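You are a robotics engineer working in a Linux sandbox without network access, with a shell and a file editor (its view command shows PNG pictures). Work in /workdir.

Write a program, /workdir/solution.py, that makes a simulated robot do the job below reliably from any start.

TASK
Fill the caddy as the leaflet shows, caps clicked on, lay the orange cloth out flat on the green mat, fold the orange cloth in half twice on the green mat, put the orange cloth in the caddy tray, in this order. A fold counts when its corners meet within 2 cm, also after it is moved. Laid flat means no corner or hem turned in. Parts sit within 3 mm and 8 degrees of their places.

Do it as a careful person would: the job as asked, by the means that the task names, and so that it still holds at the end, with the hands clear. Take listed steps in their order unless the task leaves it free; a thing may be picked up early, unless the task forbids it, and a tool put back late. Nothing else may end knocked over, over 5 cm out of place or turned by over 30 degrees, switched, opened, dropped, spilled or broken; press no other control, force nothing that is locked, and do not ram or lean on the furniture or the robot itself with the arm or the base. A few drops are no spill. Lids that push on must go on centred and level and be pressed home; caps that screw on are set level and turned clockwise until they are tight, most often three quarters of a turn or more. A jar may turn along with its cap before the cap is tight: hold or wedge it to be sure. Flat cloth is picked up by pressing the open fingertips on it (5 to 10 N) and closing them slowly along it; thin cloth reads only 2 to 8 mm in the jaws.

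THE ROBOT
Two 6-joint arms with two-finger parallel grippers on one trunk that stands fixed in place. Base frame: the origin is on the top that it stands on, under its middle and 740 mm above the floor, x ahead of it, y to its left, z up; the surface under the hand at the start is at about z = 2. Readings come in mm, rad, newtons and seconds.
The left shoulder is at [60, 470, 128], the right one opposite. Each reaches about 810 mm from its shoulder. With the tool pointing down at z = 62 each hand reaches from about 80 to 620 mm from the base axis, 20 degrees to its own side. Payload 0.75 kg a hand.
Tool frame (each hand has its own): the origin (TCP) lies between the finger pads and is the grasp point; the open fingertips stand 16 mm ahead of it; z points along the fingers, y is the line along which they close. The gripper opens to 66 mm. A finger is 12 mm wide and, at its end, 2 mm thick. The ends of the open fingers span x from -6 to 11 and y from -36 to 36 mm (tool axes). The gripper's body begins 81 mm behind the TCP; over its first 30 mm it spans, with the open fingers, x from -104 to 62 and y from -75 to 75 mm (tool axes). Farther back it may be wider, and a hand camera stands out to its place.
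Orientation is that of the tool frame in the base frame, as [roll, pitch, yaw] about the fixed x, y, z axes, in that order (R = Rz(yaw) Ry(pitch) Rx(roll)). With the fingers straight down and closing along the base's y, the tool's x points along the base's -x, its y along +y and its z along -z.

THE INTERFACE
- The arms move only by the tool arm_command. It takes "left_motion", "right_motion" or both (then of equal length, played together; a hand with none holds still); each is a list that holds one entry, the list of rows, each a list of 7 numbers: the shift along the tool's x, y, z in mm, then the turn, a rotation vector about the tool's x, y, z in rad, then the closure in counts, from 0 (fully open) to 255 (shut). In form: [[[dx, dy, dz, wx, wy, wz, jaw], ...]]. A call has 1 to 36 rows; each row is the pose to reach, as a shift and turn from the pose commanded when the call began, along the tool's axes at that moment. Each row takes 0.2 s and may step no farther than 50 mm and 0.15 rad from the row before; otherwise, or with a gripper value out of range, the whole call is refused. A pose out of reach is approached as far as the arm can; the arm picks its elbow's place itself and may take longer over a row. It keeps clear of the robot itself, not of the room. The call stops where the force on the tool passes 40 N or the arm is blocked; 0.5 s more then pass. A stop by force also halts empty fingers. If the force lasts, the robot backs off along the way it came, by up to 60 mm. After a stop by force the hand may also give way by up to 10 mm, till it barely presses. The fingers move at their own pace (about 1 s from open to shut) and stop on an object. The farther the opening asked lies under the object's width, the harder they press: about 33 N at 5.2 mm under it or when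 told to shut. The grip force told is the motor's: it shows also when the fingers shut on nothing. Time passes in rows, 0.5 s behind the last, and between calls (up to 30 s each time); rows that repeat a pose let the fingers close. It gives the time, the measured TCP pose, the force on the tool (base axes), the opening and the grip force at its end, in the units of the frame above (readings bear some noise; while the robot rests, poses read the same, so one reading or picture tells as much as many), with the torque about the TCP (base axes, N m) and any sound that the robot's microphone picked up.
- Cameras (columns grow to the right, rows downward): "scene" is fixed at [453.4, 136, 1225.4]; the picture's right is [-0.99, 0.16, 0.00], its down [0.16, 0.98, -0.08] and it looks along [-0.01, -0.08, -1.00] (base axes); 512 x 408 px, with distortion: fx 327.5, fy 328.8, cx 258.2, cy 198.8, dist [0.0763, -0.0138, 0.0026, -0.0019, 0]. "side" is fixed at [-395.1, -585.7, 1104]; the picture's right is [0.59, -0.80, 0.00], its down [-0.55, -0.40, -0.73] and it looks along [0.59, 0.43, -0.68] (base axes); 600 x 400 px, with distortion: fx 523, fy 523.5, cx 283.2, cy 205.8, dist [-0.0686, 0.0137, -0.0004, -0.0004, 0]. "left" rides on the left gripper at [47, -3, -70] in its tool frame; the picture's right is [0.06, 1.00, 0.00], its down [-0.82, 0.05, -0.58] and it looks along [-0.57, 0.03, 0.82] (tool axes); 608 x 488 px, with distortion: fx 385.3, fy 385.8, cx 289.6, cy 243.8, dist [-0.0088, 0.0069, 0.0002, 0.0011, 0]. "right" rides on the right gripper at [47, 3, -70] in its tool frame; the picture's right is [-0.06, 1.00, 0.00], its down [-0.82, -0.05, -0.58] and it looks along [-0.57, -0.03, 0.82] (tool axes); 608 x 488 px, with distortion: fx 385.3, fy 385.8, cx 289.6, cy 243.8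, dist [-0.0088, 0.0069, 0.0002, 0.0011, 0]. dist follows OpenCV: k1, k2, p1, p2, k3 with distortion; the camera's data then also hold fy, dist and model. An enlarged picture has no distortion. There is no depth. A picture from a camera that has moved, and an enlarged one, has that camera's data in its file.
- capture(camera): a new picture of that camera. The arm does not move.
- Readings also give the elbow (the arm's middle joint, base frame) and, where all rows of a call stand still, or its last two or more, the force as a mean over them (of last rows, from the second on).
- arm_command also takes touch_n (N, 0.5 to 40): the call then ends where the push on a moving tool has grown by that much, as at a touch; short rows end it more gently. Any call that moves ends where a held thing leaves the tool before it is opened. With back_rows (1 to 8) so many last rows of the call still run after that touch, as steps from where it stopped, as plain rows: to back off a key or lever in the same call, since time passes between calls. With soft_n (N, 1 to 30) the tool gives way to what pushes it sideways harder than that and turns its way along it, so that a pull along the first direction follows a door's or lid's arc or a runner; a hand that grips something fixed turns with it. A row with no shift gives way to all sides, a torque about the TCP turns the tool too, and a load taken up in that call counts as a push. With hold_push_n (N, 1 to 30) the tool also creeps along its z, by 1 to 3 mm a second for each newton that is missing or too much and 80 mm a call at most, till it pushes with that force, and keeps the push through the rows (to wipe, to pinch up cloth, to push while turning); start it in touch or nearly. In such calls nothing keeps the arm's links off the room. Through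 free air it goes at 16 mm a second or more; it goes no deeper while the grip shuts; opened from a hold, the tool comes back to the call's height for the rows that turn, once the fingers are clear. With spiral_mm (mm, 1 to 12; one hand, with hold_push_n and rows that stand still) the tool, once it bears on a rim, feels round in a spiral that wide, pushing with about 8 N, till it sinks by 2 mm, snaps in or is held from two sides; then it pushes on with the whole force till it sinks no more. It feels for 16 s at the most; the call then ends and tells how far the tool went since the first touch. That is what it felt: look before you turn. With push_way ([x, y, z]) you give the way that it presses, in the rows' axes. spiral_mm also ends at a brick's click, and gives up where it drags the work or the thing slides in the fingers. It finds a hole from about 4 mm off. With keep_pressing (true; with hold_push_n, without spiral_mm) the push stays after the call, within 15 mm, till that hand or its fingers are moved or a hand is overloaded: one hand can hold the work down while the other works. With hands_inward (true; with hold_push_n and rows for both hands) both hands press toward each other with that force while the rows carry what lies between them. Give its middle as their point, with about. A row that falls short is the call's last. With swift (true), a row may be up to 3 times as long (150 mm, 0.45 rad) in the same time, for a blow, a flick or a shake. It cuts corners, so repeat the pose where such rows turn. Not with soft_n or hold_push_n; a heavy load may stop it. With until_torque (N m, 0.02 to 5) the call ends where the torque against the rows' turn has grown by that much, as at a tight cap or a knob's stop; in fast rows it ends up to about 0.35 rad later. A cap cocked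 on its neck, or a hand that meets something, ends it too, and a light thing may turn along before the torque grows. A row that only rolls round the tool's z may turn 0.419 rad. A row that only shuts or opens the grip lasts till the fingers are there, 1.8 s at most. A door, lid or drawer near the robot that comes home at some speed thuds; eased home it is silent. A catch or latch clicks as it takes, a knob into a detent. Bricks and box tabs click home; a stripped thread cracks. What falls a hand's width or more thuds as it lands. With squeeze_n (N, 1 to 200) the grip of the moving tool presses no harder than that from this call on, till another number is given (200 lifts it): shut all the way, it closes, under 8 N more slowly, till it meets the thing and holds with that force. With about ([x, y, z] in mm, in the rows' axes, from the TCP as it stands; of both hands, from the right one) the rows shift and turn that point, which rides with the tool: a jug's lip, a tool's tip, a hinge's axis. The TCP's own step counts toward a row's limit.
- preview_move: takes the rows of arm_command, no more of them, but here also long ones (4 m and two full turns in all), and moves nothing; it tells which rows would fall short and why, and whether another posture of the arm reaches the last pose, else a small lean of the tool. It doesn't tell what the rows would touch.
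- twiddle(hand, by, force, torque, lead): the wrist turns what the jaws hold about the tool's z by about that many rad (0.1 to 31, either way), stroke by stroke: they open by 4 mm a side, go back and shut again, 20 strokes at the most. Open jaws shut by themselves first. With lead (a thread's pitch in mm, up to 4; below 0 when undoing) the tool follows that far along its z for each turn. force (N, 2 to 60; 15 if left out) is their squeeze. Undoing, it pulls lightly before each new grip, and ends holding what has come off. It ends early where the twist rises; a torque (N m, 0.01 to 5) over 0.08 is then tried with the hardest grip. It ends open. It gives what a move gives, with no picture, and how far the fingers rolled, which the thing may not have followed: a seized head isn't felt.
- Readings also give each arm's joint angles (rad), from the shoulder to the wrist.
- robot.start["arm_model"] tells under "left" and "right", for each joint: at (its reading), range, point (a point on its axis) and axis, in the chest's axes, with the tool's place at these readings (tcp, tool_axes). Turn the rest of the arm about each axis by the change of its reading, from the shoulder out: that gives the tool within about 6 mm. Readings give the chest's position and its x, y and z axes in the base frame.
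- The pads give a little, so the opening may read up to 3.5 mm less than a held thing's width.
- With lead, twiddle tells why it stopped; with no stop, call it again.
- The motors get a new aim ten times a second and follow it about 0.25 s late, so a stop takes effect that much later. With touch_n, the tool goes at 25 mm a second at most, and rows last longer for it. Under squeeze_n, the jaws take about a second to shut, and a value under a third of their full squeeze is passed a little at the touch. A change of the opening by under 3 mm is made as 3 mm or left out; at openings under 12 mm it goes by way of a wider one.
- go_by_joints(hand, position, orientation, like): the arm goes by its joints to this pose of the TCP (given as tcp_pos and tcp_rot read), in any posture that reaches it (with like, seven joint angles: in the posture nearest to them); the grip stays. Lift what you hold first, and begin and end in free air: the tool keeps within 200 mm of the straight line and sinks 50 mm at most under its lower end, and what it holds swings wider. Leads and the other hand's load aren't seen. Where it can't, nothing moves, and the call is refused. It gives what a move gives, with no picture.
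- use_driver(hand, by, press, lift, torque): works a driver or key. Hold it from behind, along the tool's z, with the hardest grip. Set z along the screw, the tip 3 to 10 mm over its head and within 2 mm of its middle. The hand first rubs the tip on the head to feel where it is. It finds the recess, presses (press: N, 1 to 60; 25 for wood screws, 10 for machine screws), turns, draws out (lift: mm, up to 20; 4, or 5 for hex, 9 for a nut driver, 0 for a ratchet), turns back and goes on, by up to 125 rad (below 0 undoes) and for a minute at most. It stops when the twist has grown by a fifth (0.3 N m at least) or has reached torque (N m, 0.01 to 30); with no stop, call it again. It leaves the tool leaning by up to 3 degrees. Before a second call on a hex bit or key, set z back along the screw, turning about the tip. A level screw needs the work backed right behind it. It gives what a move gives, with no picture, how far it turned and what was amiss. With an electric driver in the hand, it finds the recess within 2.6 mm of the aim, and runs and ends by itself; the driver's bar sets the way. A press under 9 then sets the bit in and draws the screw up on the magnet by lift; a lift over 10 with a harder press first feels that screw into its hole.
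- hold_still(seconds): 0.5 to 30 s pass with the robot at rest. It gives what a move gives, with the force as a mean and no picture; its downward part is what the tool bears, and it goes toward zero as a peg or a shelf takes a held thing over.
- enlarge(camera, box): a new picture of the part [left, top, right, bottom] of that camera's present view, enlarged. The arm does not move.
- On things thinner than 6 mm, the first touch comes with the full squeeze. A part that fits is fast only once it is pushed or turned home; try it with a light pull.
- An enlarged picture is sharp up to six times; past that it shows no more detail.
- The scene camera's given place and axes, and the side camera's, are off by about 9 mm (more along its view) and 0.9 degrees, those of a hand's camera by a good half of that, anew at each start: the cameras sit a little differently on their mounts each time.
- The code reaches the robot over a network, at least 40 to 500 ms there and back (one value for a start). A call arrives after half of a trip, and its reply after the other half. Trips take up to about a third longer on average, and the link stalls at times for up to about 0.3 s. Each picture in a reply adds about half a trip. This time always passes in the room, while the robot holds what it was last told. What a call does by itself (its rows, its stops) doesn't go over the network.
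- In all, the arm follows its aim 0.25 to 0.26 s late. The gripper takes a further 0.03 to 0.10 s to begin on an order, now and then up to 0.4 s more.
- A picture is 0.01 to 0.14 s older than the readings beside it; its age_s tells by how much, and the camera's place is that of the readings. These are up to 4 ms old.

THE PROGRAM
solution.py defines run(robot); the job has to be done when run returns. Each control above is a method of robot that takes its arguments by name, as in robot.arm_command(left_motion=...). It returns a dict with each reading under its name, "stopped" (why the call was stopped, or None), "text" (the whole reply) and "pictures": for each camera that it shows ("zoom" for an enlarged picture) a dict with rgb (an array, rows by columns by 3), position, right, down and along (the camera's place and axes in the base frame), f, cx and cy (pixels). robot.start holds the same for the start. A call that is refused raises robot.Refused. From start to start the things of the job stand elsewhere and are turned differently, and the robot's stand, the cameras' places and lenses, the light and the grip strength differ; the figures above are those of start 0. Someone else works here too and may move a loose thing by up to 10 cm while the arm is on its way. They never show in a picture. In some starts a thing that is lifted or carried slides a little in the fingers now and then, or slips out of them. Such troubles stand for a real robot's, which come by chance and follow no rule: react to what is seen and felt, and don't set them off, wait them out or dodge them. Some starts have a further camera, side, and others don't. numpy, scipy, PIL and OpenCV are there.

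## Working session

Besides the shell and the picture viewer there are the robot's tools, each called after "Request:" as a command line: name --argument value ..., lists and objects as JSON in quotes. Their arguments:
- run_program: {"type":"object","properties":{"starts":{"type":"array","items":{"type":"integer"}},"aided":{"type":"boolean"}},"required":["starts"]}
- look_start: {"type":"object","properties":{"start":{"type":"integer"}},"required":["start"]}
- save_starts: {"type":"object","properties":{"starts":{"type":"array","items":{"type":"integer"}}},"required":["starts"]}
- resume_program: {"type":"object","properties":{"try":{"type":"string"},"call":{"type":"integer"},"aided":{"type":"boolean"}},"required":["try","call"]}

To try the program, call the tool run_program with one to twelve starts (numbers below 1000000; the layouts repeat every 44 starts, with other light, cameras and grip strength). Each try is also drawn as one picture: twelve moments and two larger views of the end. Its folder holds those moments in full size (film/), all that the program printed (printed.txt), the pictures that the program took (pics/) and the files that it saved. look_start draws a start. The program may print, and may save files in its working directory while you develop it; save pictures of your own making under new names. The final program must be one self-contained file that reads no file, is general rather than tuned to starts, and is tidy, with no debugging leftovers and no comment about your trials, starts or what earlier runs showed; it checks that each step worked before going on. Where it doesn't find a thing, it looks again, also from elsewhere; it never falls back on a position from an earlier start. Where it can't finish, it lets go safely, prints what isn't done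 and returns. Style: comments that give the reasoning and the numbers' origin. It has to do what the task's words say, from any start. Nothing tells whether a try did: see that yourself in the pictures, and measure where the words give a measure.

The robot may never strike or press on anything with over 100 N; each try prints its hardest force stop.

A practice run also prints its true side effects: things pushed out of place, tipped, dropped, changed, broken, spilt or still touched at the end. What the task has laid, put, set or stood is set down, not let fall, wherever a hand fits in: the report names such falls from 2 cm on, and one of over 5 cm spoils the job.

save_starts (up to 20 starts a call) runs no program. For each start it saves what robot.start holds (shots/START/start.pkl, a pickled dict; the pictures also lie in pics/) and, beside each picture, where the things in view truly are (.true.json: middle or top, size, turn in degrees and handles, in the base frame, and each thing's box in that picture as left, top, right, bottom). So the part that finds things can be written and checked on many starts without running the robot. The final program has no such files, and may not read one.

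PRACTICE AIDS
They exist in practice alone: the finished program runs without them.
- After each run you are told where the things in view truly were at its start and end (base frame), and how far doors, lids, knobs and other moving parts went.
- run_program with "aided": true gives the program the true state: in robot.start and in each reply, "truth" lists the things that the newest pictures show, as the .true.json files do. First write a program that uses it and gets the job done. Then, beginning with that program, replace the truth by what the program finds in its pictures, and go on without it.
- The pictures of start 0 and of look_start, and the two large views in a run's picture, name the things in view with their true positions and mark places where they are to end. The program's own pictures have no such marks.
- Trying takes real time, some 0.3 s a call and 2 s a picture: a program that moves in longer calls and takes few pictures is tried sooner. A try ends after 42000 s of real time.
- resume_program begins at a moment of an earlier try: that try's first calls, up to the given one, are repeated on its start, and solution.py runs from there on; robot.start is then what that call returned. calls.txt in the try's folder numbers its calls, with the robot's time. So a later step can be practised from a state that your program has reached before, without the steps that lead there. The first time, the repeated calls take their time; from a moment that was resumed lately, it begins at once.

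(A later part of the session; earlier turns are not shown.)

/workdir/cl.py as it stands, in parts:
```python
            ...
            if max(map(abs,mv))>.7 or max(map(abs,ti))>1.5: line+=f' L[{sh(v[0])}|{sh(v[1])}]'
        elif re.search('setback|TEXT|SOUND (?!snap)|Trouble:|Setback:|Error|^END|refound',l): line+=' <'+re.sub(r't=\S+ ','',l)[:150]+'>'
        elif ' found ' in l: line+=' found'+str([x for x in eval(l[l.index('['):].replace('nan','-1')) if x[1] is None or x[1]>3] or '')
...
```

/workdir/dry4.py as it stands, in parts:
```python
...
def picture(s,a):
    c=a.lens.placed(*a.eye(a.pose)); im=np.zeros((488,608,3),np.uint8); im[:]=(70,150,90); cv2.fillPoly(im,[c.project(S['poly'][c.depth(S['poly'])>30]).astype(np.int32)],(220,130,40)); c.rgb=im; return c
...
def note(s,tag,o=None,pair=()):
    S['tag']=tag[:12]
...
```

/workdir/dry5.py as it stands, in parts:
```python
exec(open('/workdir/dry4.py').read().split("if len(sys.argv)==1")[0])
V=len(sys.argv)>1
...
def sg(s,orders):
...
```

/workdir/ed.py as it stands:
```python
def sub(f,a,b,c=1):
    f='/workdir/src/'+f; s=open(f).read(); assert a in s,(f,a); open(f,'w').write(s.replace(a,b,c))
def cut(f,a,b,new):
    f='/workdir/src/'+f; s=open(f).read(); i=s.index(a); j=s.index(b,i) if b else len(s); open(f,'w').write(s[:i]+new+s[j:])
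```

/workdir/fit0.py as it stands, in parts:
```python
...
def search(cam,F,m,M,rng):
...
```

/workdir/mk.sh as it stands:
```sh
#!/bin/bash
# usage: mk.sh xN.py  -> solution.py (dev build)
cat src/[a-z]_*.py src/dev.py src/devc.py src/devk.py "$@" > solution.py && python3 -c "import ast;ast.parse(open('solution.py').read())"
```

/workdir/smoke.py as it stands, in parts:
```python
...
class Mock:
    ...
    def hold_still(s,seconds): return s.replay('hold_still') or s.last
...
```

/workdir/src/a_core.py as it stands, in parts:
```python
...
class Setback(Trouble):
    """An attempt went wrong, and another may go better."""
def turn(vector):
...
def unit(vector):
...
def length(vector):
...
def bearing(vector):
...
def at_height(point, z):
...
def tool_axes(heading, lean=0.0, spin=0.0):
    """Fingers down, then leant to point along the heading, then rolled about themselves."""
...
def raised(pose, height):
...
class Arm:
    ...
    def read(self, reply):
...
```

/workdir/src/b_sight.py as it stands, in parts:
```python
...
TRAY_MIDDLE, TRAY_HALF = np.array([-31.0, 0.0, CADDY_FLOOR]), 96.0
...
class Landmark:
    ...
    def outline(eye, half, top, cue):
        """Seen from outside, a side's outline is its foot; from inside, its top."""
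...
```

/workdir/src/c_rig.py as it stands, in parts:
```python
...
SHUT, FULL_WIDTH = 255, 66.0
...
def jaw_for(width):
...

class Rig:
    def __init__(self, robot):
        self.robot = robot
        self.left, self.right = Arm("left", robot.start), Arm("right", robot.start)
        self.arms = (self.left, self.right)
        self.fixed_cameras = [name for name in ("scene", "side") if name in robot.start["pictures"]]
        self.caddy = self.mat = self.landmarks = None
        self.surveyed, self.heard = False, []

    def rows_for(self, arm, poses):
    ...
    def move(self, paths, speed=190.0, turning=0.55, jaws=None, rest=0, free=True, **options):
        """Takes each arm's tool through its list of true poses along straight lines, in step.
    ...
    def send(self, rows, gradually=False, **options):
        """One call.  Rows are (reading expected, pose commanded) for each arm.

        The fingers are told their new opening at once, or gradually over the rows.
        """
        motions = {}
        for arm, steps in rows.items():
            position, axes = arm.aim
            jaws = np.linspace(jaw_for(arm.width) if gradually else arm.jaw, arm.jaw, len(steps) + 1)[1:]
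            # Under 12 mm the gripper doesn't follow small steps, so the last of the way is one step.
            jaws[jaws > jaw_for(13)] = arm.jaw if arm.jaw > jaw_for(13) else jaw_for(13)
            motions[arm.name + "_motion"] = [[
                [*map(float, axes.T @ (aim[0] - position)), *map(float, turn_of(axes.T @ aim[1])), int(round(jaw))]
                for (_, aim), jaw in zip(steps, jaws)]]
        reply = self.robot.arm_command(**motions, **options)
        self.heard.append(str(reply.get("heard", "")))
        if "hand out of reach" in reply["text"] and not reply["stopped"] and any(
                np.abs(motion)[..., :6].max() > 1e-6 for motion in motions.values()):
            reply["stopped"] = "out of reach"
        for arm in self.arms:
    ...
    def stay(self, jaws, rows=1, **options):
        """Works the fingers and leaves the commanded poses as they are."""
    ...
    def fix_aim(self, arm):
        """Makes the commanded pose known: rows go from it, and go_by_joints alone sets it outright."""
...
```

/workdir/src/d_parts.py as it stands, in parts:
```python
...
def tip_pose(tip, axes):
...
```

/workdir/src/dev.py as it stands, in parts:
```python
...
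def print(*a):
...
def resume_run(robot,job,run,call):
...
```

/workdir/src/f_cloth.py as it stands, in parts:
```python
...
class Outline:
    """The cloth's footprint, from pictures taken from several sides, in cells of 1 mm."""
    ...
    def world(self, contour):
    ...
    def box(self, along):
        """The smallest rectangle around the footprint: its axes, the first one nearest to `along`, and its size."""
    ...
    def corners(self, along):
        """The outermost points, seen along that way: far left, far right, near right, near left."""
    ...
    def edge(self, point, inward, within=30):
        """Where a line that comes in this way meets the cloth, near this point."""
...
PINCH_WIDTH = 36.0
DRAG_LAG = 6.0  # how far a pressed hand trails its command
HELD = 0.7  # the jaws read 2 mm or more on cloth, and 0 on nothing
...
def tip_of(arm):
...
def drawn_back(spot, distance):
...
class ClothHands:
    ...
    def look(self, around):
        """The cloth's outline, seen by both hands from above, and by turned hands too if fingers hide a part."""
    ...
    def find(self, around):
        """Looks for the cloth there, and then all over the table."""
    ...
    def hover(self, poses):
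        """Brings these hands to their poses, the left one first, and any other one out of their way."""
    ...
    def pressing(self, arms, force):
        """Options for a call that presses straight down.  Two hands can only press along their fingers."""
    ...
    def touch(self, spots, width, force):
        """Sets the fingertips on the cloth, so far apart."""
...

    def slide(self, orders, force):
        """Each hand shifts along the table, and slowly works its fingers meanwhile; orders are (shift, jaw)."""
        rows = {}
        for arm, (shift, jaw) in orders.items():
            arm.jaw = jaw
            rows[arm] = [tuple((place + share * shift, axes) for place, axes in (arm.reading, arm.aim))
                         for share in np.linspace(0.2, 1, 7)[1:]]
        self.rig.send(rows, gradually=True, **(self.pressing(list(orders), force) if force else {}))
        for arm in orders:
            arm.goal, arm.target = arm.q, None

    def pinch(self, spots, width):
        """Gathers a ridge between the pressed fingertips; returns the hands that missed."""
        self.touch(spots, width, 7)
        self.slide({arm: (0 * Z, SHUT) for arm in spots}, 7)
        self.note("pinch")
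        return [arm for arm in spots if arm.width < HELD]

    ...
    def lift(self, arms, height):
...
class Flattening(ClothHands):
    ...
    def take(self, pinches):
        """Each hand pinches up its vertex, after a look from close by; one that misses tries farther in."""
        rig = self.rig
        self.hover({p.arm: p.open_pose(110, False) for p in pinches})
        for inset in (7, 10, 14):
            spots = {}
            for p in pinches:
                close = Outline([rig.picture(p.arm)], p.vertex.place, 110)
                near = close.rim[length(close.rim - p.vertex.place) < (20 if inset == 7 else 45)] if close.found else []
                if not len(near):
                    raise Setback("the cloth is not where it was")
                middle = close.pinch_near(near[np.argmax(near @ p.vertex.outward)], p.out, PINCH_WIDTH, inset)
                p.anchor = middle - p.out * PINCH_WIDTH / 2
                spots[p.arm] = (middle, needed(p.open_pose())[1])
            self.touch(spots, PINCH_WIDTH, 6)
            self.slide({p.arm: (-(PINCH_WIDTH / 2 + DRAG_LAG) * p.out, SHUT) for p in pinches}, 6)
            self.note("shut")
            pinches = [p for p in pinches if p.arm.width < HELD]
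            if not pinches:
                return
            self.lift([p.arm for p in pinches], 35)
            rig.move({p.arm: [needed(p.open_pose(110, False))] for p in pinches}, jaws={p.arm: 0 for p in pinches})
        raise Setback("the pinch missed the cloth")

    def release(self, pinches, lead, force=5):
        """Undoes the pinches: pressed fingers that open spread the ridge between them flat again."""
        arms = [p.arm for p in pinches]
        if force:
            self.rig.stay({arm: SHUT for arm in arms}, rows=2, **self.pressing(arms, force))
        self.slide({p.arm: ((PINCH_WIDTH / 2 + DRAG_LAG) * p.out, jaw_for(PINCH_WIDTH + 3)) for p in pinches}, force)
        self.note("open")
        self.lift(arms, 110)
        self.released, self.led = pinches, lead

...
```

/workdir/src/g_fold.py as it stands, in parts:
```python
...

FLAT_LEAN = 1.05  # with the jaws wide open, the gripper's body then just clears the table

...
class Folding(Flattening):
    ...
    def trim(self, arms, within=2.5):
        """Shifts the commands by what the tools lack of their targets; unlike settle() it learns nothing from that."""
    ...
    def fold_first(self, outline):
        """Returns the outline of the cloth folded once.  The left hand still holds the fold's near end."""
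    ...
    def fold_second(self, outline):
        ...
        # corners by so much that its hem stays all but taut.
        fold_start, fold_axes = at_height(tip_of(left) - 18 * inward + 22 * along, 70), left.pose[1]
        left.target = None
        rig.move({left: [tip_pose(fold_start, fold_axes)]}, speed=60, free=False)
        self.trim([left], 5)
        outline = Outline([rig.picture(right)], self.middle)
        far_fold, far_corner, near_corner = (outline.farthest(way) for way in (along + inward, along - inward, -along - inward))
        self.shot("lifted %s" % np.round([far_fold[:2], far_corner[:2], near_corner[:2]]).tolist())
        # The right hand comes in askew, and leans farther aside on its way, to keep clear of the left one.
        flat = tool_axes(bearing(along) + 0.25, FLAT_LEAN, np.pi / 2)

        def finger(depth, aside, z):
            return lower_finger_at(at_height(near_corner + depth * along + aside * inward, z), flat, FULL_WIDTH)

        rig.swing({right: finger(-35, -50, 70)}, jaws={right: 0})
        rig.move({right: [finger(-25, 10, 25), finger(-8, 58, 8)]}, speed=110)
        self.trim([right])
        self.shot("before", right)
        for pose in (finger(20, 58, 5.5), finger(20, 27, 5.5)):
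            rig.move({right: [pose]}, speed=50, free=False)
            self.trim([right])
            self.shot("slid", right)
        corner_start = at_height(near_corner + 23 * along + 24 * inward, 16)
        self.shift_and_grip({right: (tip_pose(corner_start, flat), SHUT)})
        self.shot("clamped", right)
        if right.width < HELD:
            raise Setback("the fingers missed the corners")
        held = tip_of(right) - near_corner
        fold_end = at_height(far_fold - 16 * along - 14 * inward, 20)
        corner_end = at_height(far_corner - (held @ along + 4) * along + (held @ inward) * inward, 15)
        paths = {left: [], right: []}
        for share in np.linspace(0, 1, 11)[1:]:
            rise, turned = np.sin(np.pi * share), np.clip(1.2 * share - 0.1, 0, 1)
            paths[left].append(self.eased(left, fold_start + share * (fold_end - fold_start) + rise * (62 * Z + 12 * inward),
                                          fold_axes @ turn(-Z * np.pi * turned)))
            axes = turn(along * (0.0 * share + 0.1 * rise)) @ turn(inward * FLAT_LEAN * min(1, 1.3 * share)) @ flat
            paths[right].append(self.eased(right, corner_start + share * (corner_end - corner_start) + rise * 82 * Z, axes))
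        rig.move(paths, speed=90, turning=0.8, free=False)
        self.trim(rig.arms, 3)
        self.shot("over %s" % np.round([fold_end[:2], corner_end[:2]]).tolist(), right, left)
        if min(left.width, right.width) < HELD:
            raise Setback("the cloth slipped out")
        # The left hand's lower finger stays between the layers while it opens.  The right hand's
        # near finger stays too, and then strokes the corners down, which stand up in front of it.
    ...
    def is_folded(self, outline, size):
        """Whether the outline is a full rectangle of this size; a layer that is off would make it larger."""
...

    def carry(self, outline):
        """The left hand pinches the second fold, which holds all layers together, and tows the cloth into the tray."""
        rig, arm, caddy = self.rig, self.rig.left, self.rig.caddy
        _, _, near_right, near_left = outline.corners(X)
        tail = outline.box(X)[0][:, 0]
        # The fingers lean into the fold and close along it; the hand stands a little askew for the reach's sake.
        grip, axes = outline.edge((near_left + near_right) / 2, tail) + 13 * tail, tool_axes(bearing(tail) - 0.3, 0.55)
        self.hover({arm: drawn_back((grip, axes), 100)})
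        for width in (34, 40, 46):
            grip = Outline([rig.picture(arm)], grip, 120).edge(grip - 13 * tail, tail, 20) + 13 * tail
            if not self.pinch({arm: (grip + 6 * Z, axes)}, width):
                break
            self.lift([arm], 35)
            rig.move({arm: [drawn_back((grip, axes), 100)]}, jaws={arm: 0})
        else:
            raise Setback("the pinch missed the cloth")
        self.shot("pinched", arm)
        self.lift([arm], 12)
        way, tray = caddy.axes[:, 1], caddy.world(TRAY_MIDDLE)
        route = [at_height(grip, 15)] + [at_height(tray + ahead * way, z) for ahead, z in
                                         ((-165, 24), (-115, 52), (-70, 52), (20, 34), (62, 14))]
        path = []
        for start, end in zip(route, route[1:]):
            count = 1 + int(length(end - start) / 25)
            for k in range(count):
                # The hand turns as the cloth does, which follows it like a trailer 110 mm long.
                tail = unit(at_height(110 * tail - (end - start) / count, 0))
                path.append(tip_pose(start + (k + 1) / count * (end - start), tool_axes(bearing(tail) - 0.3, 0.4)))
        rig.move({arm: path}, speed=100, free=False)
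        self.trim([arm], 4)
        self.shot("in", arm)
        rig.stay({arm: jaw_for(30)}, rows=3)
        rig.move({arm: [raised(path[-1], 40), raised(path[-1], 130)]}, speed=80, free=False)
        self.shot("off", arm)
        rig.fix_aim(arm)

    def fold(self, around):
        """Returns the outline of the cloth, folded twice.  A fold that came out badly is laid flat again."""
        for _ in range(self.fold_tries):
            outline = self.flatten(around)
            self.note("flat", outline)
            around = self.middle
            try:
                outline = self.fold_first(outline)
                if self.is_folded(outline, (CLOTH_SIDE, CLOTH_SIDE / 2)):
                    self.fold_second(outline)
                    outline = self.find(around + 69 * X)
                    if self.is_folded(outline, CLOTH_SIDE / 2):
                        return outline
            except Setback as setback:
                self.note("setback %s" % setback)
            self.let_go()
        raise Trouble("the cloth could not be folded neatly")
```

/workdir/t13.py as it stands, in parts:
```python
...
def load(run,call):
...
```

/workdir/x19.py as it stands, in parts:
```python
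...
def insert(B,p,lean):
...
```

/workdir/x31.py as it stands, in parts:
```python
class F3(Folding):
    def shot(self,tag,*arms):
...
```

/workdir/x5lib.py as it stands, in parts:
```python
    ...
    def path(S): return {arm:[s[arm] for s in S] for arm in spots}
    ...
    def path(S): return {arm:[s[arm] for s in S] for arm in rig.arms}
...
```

```bash
cd /workdir; python3 - <<'E'
import sys; sys.path.insert(0,'/workdir')
from ed import *
sub('g_fold.py','''        # The right hand comes in askew, and leans farther aside on its way, to keep clear of the left one.
        flat = tool_axes(bearing(along) + 0.25, FLAT_LEAN, np.pi / 2)
''','''        # The right hand leans away from the left one throughout: a turn in the cloth's plane would warp it.
        upright = turn(along * 0.42) @ tool_axes(bearing(along), 0, -np.pi / 2)
        flat = turn(-inward * FLAT_LEAN) @ upright
''')
sub('g_fold.py','turn(along * (0.0 * share + 0.1 * rise)) @ turn(inward * FLAT_LEAN * min(1, 1.3 * share)) @ flat','turn(inward * FLAT_LEAN * min(1, 1.3 * share)) @ flat')
sub('g_fold.py','FLAT_LEAN = 1.05','FLAT_LEAN = 1.0')
sub('g_fold.py','(finger(20, 58, 5.5), finger(20, 27, 5.5))','(finger(20, 58, 6), finger(20, 30, 6))')
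sub('g_fold.py','23 * along + 24 * inward, 16','20 * along + 28 * inward, 16')
sub('g_fold.py','far_fold - 16 * along - 14 * inward, 20','far_fold - 18 * along - 19 * inward, 20')
sub('g_fold.py','(held @ along + 4) * along + (held @ inward) * inward, 15','(held @ along + 2) * along + (held @ inward - 3) * inward, 15')
sub('g_fold.py','+ 13 * tail, tool_axes','+ 9 * tail, tool_axes')
sub('g_fold.py','edge(grip - 13 * tail, tail, 20) + 13 * tail','edge(grip - 9 * tail, tail, 20) + 9 * tail')
E
cat > x32.py <<'E'
STATES=[('013_start4',104),('013_start2',108),('013_start0',90),('036_start14',276),('036_start19',182),('036_start22',274)]
def job(rig):
    r=rig.robot; r.quiet=True; w=Folding(rig); o=w.look(w.spot); w.note('flat',o)
    o=w.fold_first(o); w.is_folded(o,(276,138))
    w.fold_second(o); o=w.look(w.middle+69*X); w.is_folded(o,138)
    w.carry(o); o=w.look(rig.caddy.world(TRAY_MIDDLE)); w.is_folded(o,138)
def run(robot):
    def t(s):
        L=pickle.load(open(f'/workdir/runs/{s[0]}/log.pkl','rb'))[:s[1]]; return [d['time_s'] for d in L if 'time_s' in d][-1]
    now=robot.hold_still(seconds=0.5)['time_s']
    resume_run(robot,job,*min(STATES,key=lambda s:abs(t(s)+3-now)))
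E
python3 -c "
import pickle
for s in [('013_start4',104),('013_start2',108),('013_start0',90),('036_start14',276),('036_start19',182),('036_start22',274)]:
    L=pickle.load(open(f'/workdir/runs/{s[0]}/log.pkl','rb'))[:s[1]]; print(s,[d['time_s'] for d in L if 'time_s' in d][-1])"
./mk.sh x32.py; python3 dry5.py 2>&1 | head -20
```

```text
('013_start4', 104) 191.5
('013_start2', 108) 186.4
('013_start0', 90) 141.3
('036_start14', 276) 475.1
('036_start19', 182) 282.3
('036_start22', 274) 455.5
-40 0 0
  HANDS clamped 9
-40 12 0.12
  HANDS clamped 11
-40 -15 -0.12
  HANDS clamped 7
-90 0 0
  HANDS clamped 9
-90 12 0.12
  HANDS clamped 11
-90 -15 -0.12
  HANDS clamped 7
-140 0 0
  HANDS clamped 9
  WARN carry left [ 348. -128.   54.] elbow 0.30 pitch 1.29 step 0.28 gap 140
  WARN carry left [ 348. -128.   28.] elbow 0.36 pitch 1.26 step 0.06 gap 127
-140 12 0.12
  TROUBLE f f a hand has no room there [36, 14, 2241, 1955] 
  TROUBLE carry carry the left hand cannot reach [ 352. -130.   54.] [36, 15, 2359, 1890, 1871, 683, 666] 
-140 -15 -0.12
```

```bash
cd /workdir; python3 - <<'E'
s=open('x32.py').read()
a=s.index("    def t(s)")
s=s[:a]+'''    now=robot.hold_still(seconds=0.5)
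    def t(s):
        d=[d for d in pickle.load(open(f'/workdir/runs/{s[0]}/log.pkl','rb'))[:s[1]] if 'time_s' in d][-1]
        return abs(d['time_s']-now['time_s'])/100+sum(np.abs(np.subtract(d[k],now[k])).sum() for k in ('left_joint angles','right_joint angles'))
    resume_run(robot,job,*min(STATES,key=t))
'''
open('x32.py','w').write(s)
E
cp src/g_fold.py /tmp/g.py
for v in "1.2 * share - 0.1" "1.6 * share" "2 * share - 0.1" "1.5 * share - 0.5"; do sed "s/1.2 \* share - 0.1/$(echo "$v" | sed 's/\*/\\*/g')/" /tmp/g.py > src/g_fold.py; ./mk.sh x32.py; echo "== $v"; sed 's/d<15/d<40/' dry4.py > /tmp/dry4b.py; sed 's#/workdir/dry4.py#/tmp/dry4b.py#' dry5.py > /tmp/dry5b.py; python3 /tmp/dry5b.py v 2>&1 | grep -a "HANDS\|WARN\|TROU" | tr '\n' ';'; echo; done; cp /tmp/g.py src/g_fold.py
```

```text
== 1.2 * share - 0.1
  HANDS lifted 36;  HANDS before 32;  HANDS clamped 9;  HANDS over 20;  HANDS over 19;  HANDS open 32;  HANDS off 23;
== 1.6 * share
  HANDS lifted 36;  HANDS before 32;  HANDS clamped 27;  HANDS over 20;  HANDS over 19;  HANDS open 32;  HANDS off 23;
== 2 * share - 0.1
  HANDS lifted 36;  HANDS before 32;  HANDS clamped 28;  HANDS over 20;  HANDS over 19;  HANDS open 32;  HANDS off 23;
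== 1.5 * share - 0.5
  HANDS lifted 36;  HANDS before 32;  HANDS clamped 8;  HANDS over 20;  HANDS over 19;  HANDS open 32;  HANDS off 23;
```

```bash
cd /workdir; python3 - <<'E'
import sys; sys.path.insert(0,'/workdir')
from ed import *
sub('g_fold.py','rise, turned = np.sin(np.pi * share), np.clip(1.2 * share - 0.1, 0, 1)','rise, turned = np.sin(np.pi * share), min(1, 1.6 * share)')
E
./mk.sh x32.py; python3 dry5.py 2>&1 | head -8; cat > fl.py <<'E'
"""fold log: fl.py RUNglob [-v]; corners relative to the mean of the two lowest-moving ones"""
import sys,glob,re,json,numpy as np,itertools
for f in sorted(sum((glob.glob(f'/workdir/runs/{r}_*/out.txt') for r in sys.argv[1].split(',')),[])):
    print('==',f.split('/')[-2]); on=False; pat=sys.argv[2] if len(sys.argv)>2 else 'box|clamped|pinched|setback'
    for l in open(f):
        if l.startswith('K '):
            p=l.split('|'); on|=p[1].startswith('flat')
            if not on or not re.search(pat,p[1]): continue
            m=re.match(r'(\[\[.*\]\]) (\S+) (\S+)',p[3])
            if not m: print(p[0].split()[1],p[1],p[2]); continue
            C=np.array(json.loads(m[1])); D=np.linalg.norm(C[:,None]-C,axis=-1); s=np.sort(D[np.triu_indices(4,1)])
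            print(p[0].split()[1],p[1].replace(', ',',').replace('.0',''),p[2].replace(' ',''),'pairs %.0f %.0f'%tuple(s[:2]) if s[-1]>100 else 'MAX %.0f'%s[-1],m[1].replace(' ',''),m[3])
        elif 'Setback' in l and 'raise' not in l or 'Error' in l or 'Trouble:' in l or 'TEXT' in l: print(l.strip()[:170])
E
```

```text
-40 0 0
-40 12 0.12
-40 -15 -0.12
-90 0 0
-90 12 0.12
-90 -15 -0.12
-140 0 0
  WARN carry left [ 348. -128.   54.] elbow 0.30 pitch 1.29 step 0.28 gap 140
```

Request:
resume_program --try "013_start4" --call 104 --aided true

```text
start 4: the program ran to its end; ended at 348 s after 88 calls; force stops 0; side effects: none; picture: runs/042_start4/film.png
truly, at the start (base frame, mm): screen spray middle [591.0, 235.0, 45.0], turned 178.0 degrees; putty pot middle [669.0, 275.0, 22.0], turned -3.0 degrees; red dust brush middle [560.0, 317.0, 39.0], turned -81.0 degrees; yellow swab tube middle [461.0, 411.0, 35.0], turned 150.0 degrees; teal spray cap middle [656.0, -19.0, 13.0], turned -50.0 degrees; purple pot cap middle [680.0, 442.0, 5.0], turned -62.0 degrees; black tube cap middle [689.0, 157.0, 7.0], turned 75.0 degrees; orange cloth middle [283.0, -396.0, 15.0], its own corners [[262.0, -416.0, 1.0], [351.0, -465.0, 1.0], [293.0, -464.0, 33.0], [276.0, -298.0, 1.0]], 21% lying open; green mat top [374.0, -40.0, 2.0], turned -90.0 degrees; caddy tray top [306.0, 280.0, 4.0], turned -90.0 degrees; yellow mended phone middle [467.0, 755.0, 77.0], turned -90.0 degrees; green mended phone middle [467.0, 675.0, 77.0], turned -90.0 degrees; test charger middle [345.0, 795.0, 19.0], turned -90.0 degrees; blue mended phone middle [467.0, 835.0, 77.0], turned -90.0 degrees; black mended phone middle [467.0, 595.0, 77.0], turned -90.0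 degrees; charging lead plug middle [324.0, 602.0, 4.0], turned 0.0 degrees
truly, at the end (base frame, mm): screen spray middle [591.0, 235.0, 45.0], turned 178.0 degrees; putty pot middle [669.0, 275.0, 22.0], turned -3.0 degrees; red dust brush middle [560.0, 317.0, 39.0], turned -81.0 degrees; yellow swab tube middle [461.0, 411.0, 35.0], turned 150.0 degrees; teal spray cap middle [656.0, -19.0, 13.0], turned -50.0 degrees; purple pot cap middle [680.0, 442.0, 5.0], turned -62.0 degrees; black tube cap middle [689.0, 157.0, 7.0], turned 75.0 degrees; orange cloth middle [316.0, 287.0, 8.0], its own corners [[249.0, 221.0, 5.0], [274.0, 205.0, 10.0], [276.0, 205.0, 6.0], [274.0, 206.0, 5.0]], 27% lying open; green mat top [374.0, -40.0, 2.0], turned -90.0 degrees; caddy tray top [306.0, 280.0, 4.0], turned -90.0 degrees; white charging lead middle [225.0, 494.0, 2.0]; white charging lead middle [303.0, 494.0, 2.0]; care caddy middle [337.0, 280.0, 12.0], turned -90.0 degrees; charging lead plug middle [204.0, 602.0, 4.0], turned 0.0 degrees; white charging lead middle [381.0, 494.0, 2.0]; charging lead plug middle [246.0, 602.0, 4.0], turned 0.0 degrees
```

Request:
resume_program --try "013_start0" --call 90 --aided true

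```text
start 0: the program ran to its end; ended at 163 s after 11 calls; force stops 0; side effects: none; picture: runs/043_start0/film.png
truly, at the start (base frame, mm): screen spray middle [521.0, 206.0, 45.0], turned 75.0 degrees; putty pot middle [591.0, 72.0, 22.0], turned -143.0 degrees; red dust brush middle [535.0, 291.0, 39.0], turned -65.0 degrees; yellow swab tube middle [617.0, 315.0, 35.0], turned 80.0 degrees; teal spray cap middle [651.0, 364.0, 13.0], turned 139.0 degrees; purple pot cap middle [592.0, 159.0, 5.0], turned -45.0 degrees; black tube cap middle [646.0, 234.0, 7.0], turned 14.0 degrees; orange cloth middle [360.0, -372.0, 21.0], its own corners [[334.0, -402.0, 1.0], [409.0, -458.0, 1.0], [375.0, -459.0, 14.0], [321.0, -250.0, 1.0]], 24% lying open; green mat top [374.0, -40.0, 2.0], turned -90.0 degrees; caddy tray top [306.0, 280.0, 4.0], turned -90.0 degrees; test charger middle [345.0, 795.0, 19.0], turned -90.0 degrees; yellow mended phone middle [467.0, 755.0, 77.0], turned -90.0 degrees; green mended phone middle [467.0, 675.0, 77.0], turned -90.0 degrees; blue mended phone middle [467.0, 835.0, 77.0], turned -90.0 degrees; charging lead plug middle [282.0, 602.0, 4.0], turned 0.0 degrees; charging lead plug middle [324.0, 602.0, 4.0], turned 0.0 degrees
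truly, at the end (base frame, mm): screen spray middle [521.0, 206.0, 45.0], turned 75.0 degrees; putty pot middle [591.0, 72.0, 22.0], turned -143.0 degrees; red dust brush middle [535.0, 291.0, 39.0], turned -65.0 degrees; yellow swab tube middle [617.0, 315.0, 35.0], turned 80.0 degrees; teal spray cap middle [651.0, 364.0, 13.0], turned 139.0 degrees; purple pot cap middle [592.0, 159.0, 5.0], turned -45.0 degrees; black tube cap middle [646.0, 234.0, 7.0], turned 14.0 degrees; orange cloth middle [332.0, 20.0, 4.0], its own corners [[463.0, 167.0, 3.0], [471.0, -110.0, 3.0], [211.0, -124.0, 4.0], [199.0, 144.0, 5.0]], 96% lying open; green mat top [374.0, -40.0, 2.0], turned -90.0 degrees; caddy tray top [306.0, 280.0, 4.0], turned -90.0 degrees; care caddy middle [337.0, 280.0, 12.0], turned -90.0 degrees; caddy leaflet middle [646.0, -275.0, 133.0], turned -90.0 degrees
```

```bash
cd /workdir; python3 fl.py 042,043 'box|lifted|clamped|over|open|pinched|^in' | head -40
```

```text
== 042_start4
#133 box [286. 144.] fill 0.956 hidden 16  [1.3,65.7] pairs 2 7 [[217,-158,3],[219,-162,8],[495,-159,4],[493,-159,3]] 20.0
#135 lifted [[496,-20],[495,-156],[216,-151]] [244,-54,,67] [,258,-200,,295]  [1.3,65.7] pairs 2 7 [[215,-153,5],[219,-151,10],[494,-158,4],[492,-158,3]] 76.0
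#153 clamped [247,-56,,74] [,248,-125,,,26]  [1.3,2.1] pairs 2 8 [[227,-155,33],[230,-149,37],[494,-158,4],[492,-158,3]] 83.0
#161 over [[478,-39],[460,-134]] [479,-39,,20] [,458,-135,,,12]  [1.1,2.1] MAX 45 [[457,-162,35],[460,-157,31],[489,-160,4],[488,-160,3]] 35.0
#163 open [483,-46,,29] [,473,-141,,,19]  [21.7,35.9] MAX 10 [[482,-163,10],[487,-159,8],[489,-159,4],[488,-160,3]] 19.0
#170 box [141. 138.] fill 0.976 hidden 0  [65.7,65.9] MAX 10 [[482,-163,10],[487,-159,8],[489,-159,4],[488,-160,3]] 19.0
#179 pinched [368,-89,,,9] [,295,-398,,265]  [6.8,65.9] MAX 27 [[467,-175,3],[485,-160,8],[489,-160,4],[487,-161,3]] 37.0
#184 in [314,340,,12] [,295,-398,,265]  [1.7,65.9] MAX 31 [[256,220,5],[281,205,9],[283,204,6],[281,205,5]] 36.0
#191 box [162. 141.] fill 0.879 hidden 0  [65.7,65.9] MAX 31 [[256,220,5],[281,204,10],[283,204,6],[281,205,5]] 31.0
== 043_start0
<run_path>.Setback: a move was stopped: out of reach
```

```bash
cd /workdir; python3 - <<'E'
import sys; sys.path.insert(0,'/workdir')
from ed import *
cut('g_fold.py','        # The fingers lean into the fold and close along it','        self.shot("pinched", arm)','''
        def hand(tail, tilt):
            """The fingers close across the fold, the outer one lower.  For the reach's sake they lean along it."""
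            return turn(Z * bearing(tail)) @ turn(-Y * tilt) @ turn(-X * 0.5 * tail[0] ** 2) @ tool_axes(-np.pi / 2)

        edge, axes = outline.edge((near_left + near_right) / 2, tail), hand(tail, 0.15)
        for depth in (20, 26, 32):
            self.hover({arm: drawn_back((edge, axes), 110)})
            edge = Outline([rig.picture(arm)], edge, 120).edge(edge, tail, 20)
            # The inner finger pins all layers, and the outer one pushes the fold up against it.
            self.touch({arm: (edge + (depth - 9) / 2 * tail + 6 * Z, axes)}, depth + 9, 5)
            self.shot("down", arm)
            self.slide({arm: (((depth + 9) / 2 + 4) * tail, SHUT)}, 5)
            if arm.width > HELD:
                break
            self.lift([arm], 35)
        else:
            raise Setback("the pinch missed the cloth")
''')
sub('g_fold.py','[at_height(grip, 15)]','[tip_of(arm)]')
sub('g_fold.py','(20, 34), (62, 14)','(20, 34), (55, 14)')
sub('g_fold.py','tool_axes(bearing(tail) - 0.3, 0.4)))','hand(tail, 0.15 + 0.3 * tail[1] ** 2)))')
s=open('x32.py').read()
s=s.replace("STATES=[","STATES=[('042_start4',170),").replace("    r=rig.robot; r.quiet=True; w=Folding(rig); o=w.look(w.spot); w.note('flat',o)\n    o=w.fold_first(o); w.is_folded(o,(276,138))\n    w.fold_second(o); o=","    r=rig.robot; r.quiet=True; w=Folding(rig); o=w.look(w.spot); w.note('flat',o)\n    if o.area>40000:\n        o=w.fold_first(o); w.is_folded(o,(276,138))\n        w.fold_second(o)\n    o=")
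s=s.replace("'rb'))[:s[1]] if","'rb'))[:s[1]-(s[2] if len(s)>2 else 0)] if").replace("('042_start4',170)","('042_start4',170,104)").replace("*min(STATES,key=t))","*min(STATES,key=t)[:2])")
open('x32.py','w').write(s)
E
./mk.sh x32.py; python3 dry5.py 2>&1 | head -20;  python3 dry5.py v 2>&1 | tail -4 | cut -c1-200; grep -n "" runs/042_start4/calls.txt | sed -n '1,2p;168,174p' | cut -c1-120; python3 -c "
import pickle
L=pickle.load(open('runs/042_start4/log.pkl','rb')); print([(i+105,d['call'],d.get('time_s')) for i,d in enumerate(L)][62:68])
L=pickle.load(open('runs/043_start0/log.pkl','rb')); d=L[-1]; t=d['text']; print(t[t.find('hand out')-6:][:200],[d[k] for k in ('left_tcp_pos','left_tcp_rot','right_tcp_pos','right_tcp_rot')])"
```

```text
-40 0 0
  TROUBLE carry pinched the left hand cannot reach [303. 342.  28.] [36, 15, 2384, 683, 666] 
-40 12 0.12
  TROUBLE carry pinched the left hand cannot reach [302. 342.  28.] [36, 15, 2384, 683, 666] 
-40 -15 -0.12
  TROUBLE carry pinched the left hand cannot reach [303. 342.  28.] [36, 15, 2384, 683, 666] 
-90 0 0
  TROUBLE carry pinched the left hand cannot reach [302. 292.  28.] [36, 15, 2384, 683, 666] 
-90 12 0.12
  TROUBLE carry pinched the left hand cannot reach [302. 292.  28.] [36, 15, 2384, 683, 666] 
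-90 -15 -0.12
  TROUBLE carry pinched the left hand cannot reach [302. 292.  28.] [36, 15, 2384, 683, 666] 
-140 0 0
  TROUBLE carry pinched the left hand cannot reach [302. 242.  28.] [36, 15, 2384, 683, 666] 
-140 12 0.12
  TROUBLE f f a hand has no room there [36, 14, 2241, 1955] 
  TROUBLE carry pinched the left hand cannot reach [302. 242.  28.] [36, 15, 2384, 683, 666] 
-140 -15 -0.12
  TROUBLE carry pinched the left hand cannot reach [302. 242.  28.] [36, 15, 2384, 683, 666] 
off [array([-0.7,  0.7,  1. , -0.5,  1.1, -0.6]), array([ 0.5,  0.4,  1.4,  0.3,  1. , -1.2])] [array([ 0. , -0.6, -0.8]), array([ 0.2,  0.4, -0.9])]
down [array([-1.1,  0.7,  1.2, -0.2,  0.7,  0.7]), array([ 0.3, -0.3,  1.8,  0. ,  1.7,  0. ])] [array([ 0.1, -0.5, -0.9]), array([ 0.,  0., -1.])]
pinched [array([-1.1,  0.7,  1.2, -0.2,  0.7,  0.7]), array([ 0.3, -0.3,  1.8,  0. ,  1.7,  0. ])] [array([ 0.1, -0.5, -0.9]), array([ 0.,  0., -1.])]
  TROUBLE carry pinched the left hand cannot reach [303. 342.  28.] [36, 15, 2384, 683, 666] 
1:1 0.9 s arm_command
2:2 2.0 s go_by_joints
168:168 300.5 s go_by_joints
169:169 303.6 s arm_command
170:170 304.0 s capture
171:171 304.8 s capture
172:172 308.1 s arm_command
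173:173 308.6 s capture
174:174 310.2 s arm_command
[(167, 'go_by_joints', 300.5), (168, 'arm_command', 303.6), (169, 'capture', None), (170, 'capture', None), (171, 'arm_command', 308.1), (172, 'capture', None)]
right hand out of reach, approached as far as the arm can: row 2 (row 2: the arm would meet the other arm; short by 3.0 mm and 0.017 rad)
right joints allow a turn about the tool's z of: [5.061, -0.87 [[210.2, 4.2, 116.8], [3.114, -0.014, 0.101], [404.5, 36.8, 120.7], [-3.121, -0.476, 0.077]]
```

```bash
cd /workdir; sed -i 's/tail\[0\] \*\* 2) @ tool_axes(-np.pi \/ 2)/tail[0] ** 2) @ tool_axes(np.pi \/ 2)/' src/g_fold.py; ./mk.sh x32.py; python3 dry5.py 2>&1 | head -20
```

```text
-40 0 0
-40 12 0.12
-40 -15 -0.12
-90 0 0
-90 12 0.12
-90 -15 -0.12
-140 0 0
-140 12 0.12
  TROUBLE f f a hand has no room there [36, 14, 2241, 1955] 
-140 -15 -0.12
```

Request:
resume_program --try "042_start4" --call 171 --aided true

```text
start 4: the program ran to its end; ended at 353 s after 30 calls; force stops 0; side effects: none; picture: runs/044_start4/film.png
truly, at the start (base frame, mm): screen spray middle [591.0, 235.0, 45.0], turned 178.0 degrees; putty pot middle [669.0, 275.0, 22.0], turned -3.0 degrees; red dust brush middle [560.0, 317.0, 39.0], turned -81.0 degrees; yellow swab tube middle [461.0, 411.0, 35.0], turned 150.0 degrees; teal spray cap middle [656.0, -19.0, 13.0], turned -50.0 degrees; purple pot cap middle [680.0, 442.0, 5.0], turned -62.0 degrees; black tube cap middle [689.0, 157.0, 7.0], turned 75.0 degrees; orange cloth middle [283.0, -396.0, 15.0], its own corners [[262.0, -416.0, 1.0], [351.0, -465.0, 1.0], [293.0, -464.0, 33.0], [276.0, -298.0, 1.0]], 21% lying open; green mat top [374.0, -40.0, 2.0], turned -90.0 degrees; caddy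 tray top [306.0, 280.0, 4.0], turned -90.0 degrees; yellow mended phone middle [467.0, 755.0, 77.0], turned -90.0 degrees; green mended phone middle [467.0, 675.0, 77.0], turned -90.0 degrees; test charger middle [345.0, 795.0, 19.0], turned -90.0 degrees; blue mended phone middle [467.0, 835.0, 77.0], turned -90.0 degrees; black mended phone middle [467.0, 595.0, 77.0], turned -90.0 degrees; charging lead plug middle [324.0, 602.0, 4.0], turned 0.0 degrees
truly, at the end (base frame, mm): screen spray middle [591.0, 235.0, 45.0], turned 178.0 degrees; putty pot middle [669.0, 275.0, 22.0], turned -3.0 degrees; red dust brush middle [560.0, 317.0, 39.0], turned -81.0 degrees; yellow swab tube middle [461.0, 411.0, 35.0], turned 150.0 degrees; teal spray cap middle [656.0, -19.0, 13.0], turned -50.0 degrees; purple pot cap middle [680.0, 442.0, 5.0], turned -62.0 degrees; black tube cap middle [689.0, 157.0, 7.0], turned 75.0 degrees; orange cloth middle [325.0, 277.0, 8.0], its own corners [[261.0, 213.0, 7.0], [296.0, 190.0, 11.0], [296.0, 187.0, 6.0], [295.0, 188.0, 5.0]], 28% lying open; green mat top [374.0, -40.0, 2.0], turned -90.0 degrees; caddy tray top [306.0, 280.0, 4.0], turned -90.0 degrees; white charging lead middle [225.0, 494.0, 2.0]; white charging lead middle [303.0, 494.0, 2.0]; care caddy middle [337.0, 280.0, 12.0], turned -90.0 degrees; charging lead plug middle [204.0, 602.0, 4.0], turned 0.0 degrees; white charging lead middle [381.0, 494.0, 2.0]; charging lead plug middle [246.0, 602.0, 4.0], turned 0.0 degrees
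```

```bash
cd /workdir; python3 fl.py 044 'box|down|pinched|^in' | head -40; cd runs/044_start4/pics; python3 /workdir/mont.py /workdir/v/a.png 3 456 366 $(ls *.png | tail -n 7 | head -6)
```

```text
== 044_start4
#176 box [141. 138.] fill 0.976 hidden 0  [65.7,65.9] MAX 10 [[482,-163,10],[487,-159,8],[489,-159,4],[488,-160,3]] 19.0
#185 down [362,-84,,,8] [,294,-395,,265]  [29.1,65.9] MAX 10 [[482,-163,10],[487,-159,8],[489,-159,4],[488,-160,3]] 19.0
#187 pinched [368,-91,,,7] [,294,-395,,265]  [6.5,65.9] MAX 22 [[473,-171,5],[489,-159,8],[492,-159,4],[489,-160,3]] 41.0
#192 in [312,335,,13] [,294,-395,,265]  [1.7,65.9] MAX 44 [[267,212,6],[303,189,11],[303,187,6],[302,187,5]] 57.0
#199 box [164. 147.] fill 0.883 hidden 0  [65.7,65.9] MAX 44 [[268,212,7],[303,189,11],[303,186,6],[302,187,5]] 33.0
```

View /workdir/v/a.png

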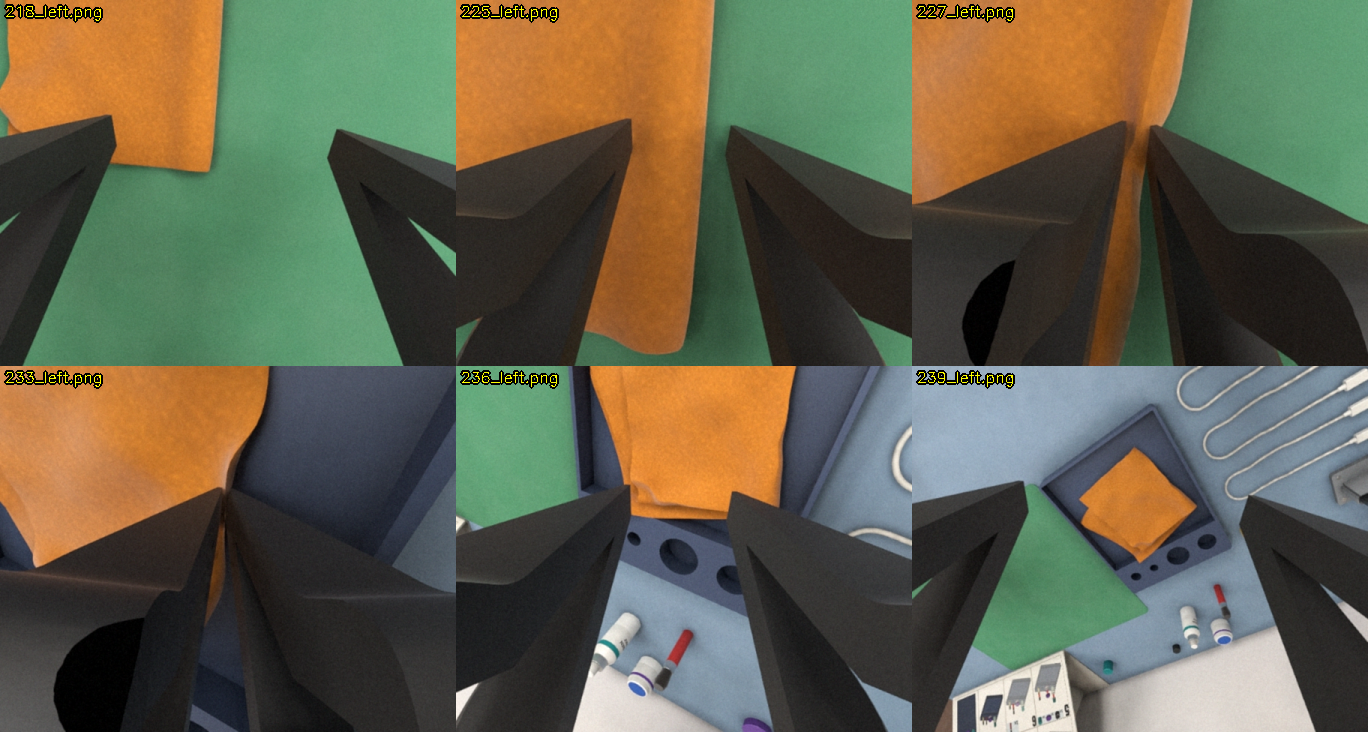

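```bash
cd /workdir; cat > /tmp/tr.py <<'E'
import numpy as np
np.set_printoptions(precision=0,suppress=True,linewidth=200)
def sim(route,L):
    tail=np.array([1,-1])/2**.5; P=np.array(route,float); worst=-999
    for a,b in zip(P,P[1:]):
        n=1+int(np.linalg.norm(b-a)/5)
        for k in range(n):
            tail=L*tail-(b-a)/n; tail/=np.linalg.norm(tail); g=a+(k+1)/n*(b-a); s=np.array([-tail[1],tail[0]]); C=g-15*tail
            K=np.array([C,C+99*(tail+s),C+198*tail,C+99*(tail-s)])
            for p in np.vstack([np.linspace(K[i],K[(i+1)%4],20) for i in range(4)]):
                if p[1]>-85: worst=max(worst,p[0])
    return K.round().tolist(),round(np.degrees(np.arctan2(tail[1],tail[0]))),round(worst)
for L in (100,135):
  for r in ([(0,-165),(0,-115),(0,-70),(0,35),(-60,62)],[(0,-165),(0,-115),(0,-70),(0,50),(-55,66)],[(0,-165),(0,-115),(0,-70),(0,60),(-45,70)],[(0,-165),(0,-70),(5,70),(-50,70)]):
    print(L,r[-2:],sim([(60,-315)]+r,L))
E
python3 /tmp/tr.py
```

```text
100 [(0, 35), (-60, 62)] ([[-68.0, 75.0], [68.0, 41.0], [34.0, -95.0], [-102.0, -61.0]], -59, 107)
100 [(0, 50), (-55, 66)] ([[-63.0, 79.0], [73.0, 43.0], [37.0, -92.0], [-99.0, -56.0]], -60, 107)
100 [(0, 60), (-45, 70)] ([[-52.0, 83.0], [81.0, 38.0], [35.0, -94.0], [-97.0, -49.0]], -64, 107)
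100 [(5, 70), (-50, 70)] ([[-58.0, 83.0], [78.0, 49.0], [44.0, -87.0], [-92.0, -53.0]], -59, 108)
135 [(0, 35), (-60, 62)] ([[-67.0, 75.0], [67.0, 33.0], [24.0, -101.0], [-109.0, -58.0]], -63, 112)
135 [(0, 50), (-55, 66)] ([[-62.0, 79.0], [71.0, 35.0], [26.0, -98.0], [-106.0, -53.0]], -64, 112)
135 [(0, 60), (-45, 70)] ([[-51.0, 84.0], [79.0, 31.0], [26.0, -98.0], [-103.0, -46.0]], -67, 112)
135 [(5, 70), (-50, 70)] ([[-57.0, 83.0], [76.0, 39.0], [31.0, -94.0], [-101.0, -49.0]], -64, 113)
```

```bash
cd /workdir; python3 - <<'E'
import sys; sys.path.insert(0,'/workdir')
from ed import *
sub('c_rig.py','''            jaws = np.linspace(jaw_for(arm.width) if gradually else arm.jaw, arm.jaw, len(steps) + 1)[1:]
            # Under 12 mm the gripper doesn't follow small steps, so the last of the way is one step.
            jaws[jaws > jaw_for(13)] = arm.jaw if arm.jaw > jaw_for(13) else jaw_for(13)
''','''            jaws = jaw_steps(arm, len(steps)) if gradually else [arm.jaw] * len(steps)
''')
sub('c_rig.py','''class Rig:
''','''def jaw_steps(arm, count):
    """Even steps to the opening asked for.  Under 12 mm the gripper follows no small steps, so that part is one."""
    jaws = np.linspace(jaw_for(arm.width), arm.jaw, count + 1)[1:]
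    return np.where(jaws > jaw_for(13), max(arm.jaw, jaw_for(13)), jaws)


class Rig:
''')
cut('f_cloth.py','    def slide(self','    def pinch(self','''    def slide(self, orders, force, lag=DRAG_LAG):
        """Each hand shifts along the table in step with its slowly working fingers; orders are (shift, jaw)."""
        rows = {}
        for arm, (shift, jaw) in orders.items():
            before, arm.jaw = jaw_for(arm.width), jaw
            shares = (jaw_steps(arm, 6) - before) / (jaw - before) if abs(jaw - before) > 20 else np.linspace(0, 1, 7)[1:]
            ahead = lag * shift / max(length(shift), 1)
            rows[arm] = [tuple((place + ahead + share * shift, axes) for place, axes in (arm.reading, arm.aim)) for share in shares]
        self.rig.send(rows, gradually=True, **(self.pressing(list(orders), force) if force else {}))
        for arm in orders:
            arm.goal, arm.target = arm.q, None

''')
sub('f_cloth.py','(-(PINCH_WIDTH / 2 + DRAG_LAG) * p.out, SHUT)','(-PINCH_WIDTH / 2 * p.out, SHUT)')
sub('f_cloth.py','((PINCH_WIDTH / 2 + DRAG_LAG) * p.out, jaw_for','(PINCH_WIDTH / 2 * p.out, jaw_for')
cut('g_fold.py','    def carry(self','    def fold(self','''    def carry(self, outline):
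        """The left hand takes all four layers at the edge next to the caddy, and tows the cloth into the tray."""
        rig, arm, caddy = self.rig, self.rig.left, self.rig.caddy
        far_left, _, _, near_left = outline.corners(X)
        tail = -outline.box(X)[0][:, 1]

        def hand(tail):
            return tool_axes(bearing(tail), 0.45, -np.pi / 2)

        edge = outline.edge((far_left + near_left) / 2, tail)
        for depth in (26, 32, 38):
            self.hover({arm: drawn_back((edge, hand(tail)), 110)})
            edge = Outline([rig.picture(arm)], edge, 120).edge(edge, tail, 20)
            # The outer finger slides on the mat, and pushes the edge up against the inner one, which stays.
            self.touch({arm: (edge + (depth - 8) / 2 * tail + 8 * Z, hand(tail))}, (depth + 8) / 0.9, 4)
            self.shot("down", arm)
            self.slide({arm: ((depth + 8) / 2 * tail, SHUT)}, 4, 8)
            if arm.width > HELD:
                break
            self.lift([arm], 35)
        else:
            raise Setback("the pinch missed the cloth")
        self.shot("pinched", arm)
        self.lift([arm], 10)
        self.shot("pinched up", arm)
        way, tray = caddy.axes[:, 1], caddy.world(TRAY_MIDDLE)
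        route = [tip_of(arm)] + [at_height(tray + ahead * way + aside * X, z) for ahead, aside, z in
                                 ((-185, 5, 22), (-125, -8, 48), (-70, -8, 48), (20, -4, 32), (52, 0, 14))]
        path = []
        for start, end in zip(route, route[1:]):
            count = 1 + int(length(end - start) / 25)
            for k in range(count):
                # The hand turns as the cloth does, which follows it like a trailer 130 mm long.
                tail = unit(at_height(130 * tail - (end - start) / count, 0))
                path.append(tip_pose(start + (k + 1) / count * (end - start), hand(tail)))
        rig.move({arm: path[:7]}, speed=100, free=False)
        self.shot("in0", arm)
        rig.move({arm: path[7:]}, speed=100, free=False)
        self.trim([arm], 4)
        self.shot("in", arm)
        rig.stay({arm: jaw_for(30)}, rows=3)
        rig.move({arm: [raised(path[-1], 40), raised(path[-1], 130)]}, speed=80, free=False)
        self.shot("off", arm)
        rig.fix_aim(arm)

''')
E
./mk.sh x32.py; python3 dry5.py 2>&1 | head -20
```

```text
-40 0 0
  WARN in0 left [309. 339.  28.] elbow 2.06 pitch 0.45 step 0.16 gap -11
-40 12 0.12
  WARN in0 left [309. 339.  28.] elbow 2.06 pitch 0.45 step 0.16 gap -11
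-40 -15 -0.12
  WARN in0 left [309. 339.  28.] elbow 2.06 pitch 0.46 step 0.15 gap -11
-90 0 0
  WARN in0 left [308. 289.  28.] elbow 1.96 pitch 0.50 step 0.16 gap -11
-90 12 0.12
  WARN in0 left [308. 289.  28.] elbow 1.96 pitch 0.49 step 0.17 gap -11
-90 -15 -0.12
  WARN in0 left [308. 289.  28.] elbow 2.02 pitch 0.51 step 0.16 gap -11
-140 0 0
  WARN in0 left [308. 239.  28.] elbow 1.85 pitch 0.54 step 0.15 gap -11
-140 12 0.12
  TROUBLE f f a hand has no room there [36, 14, 2246, 1960] 
  WARN in0 left [308. 239.  28.] elbow 1.85 pitch 0.54 step 0.16 gap -11
-140 -15 -0.12
  WARN in0 left [308. 239.  28.] elbow 1.85 pitch 0.55 step 0.15 gap -11
```

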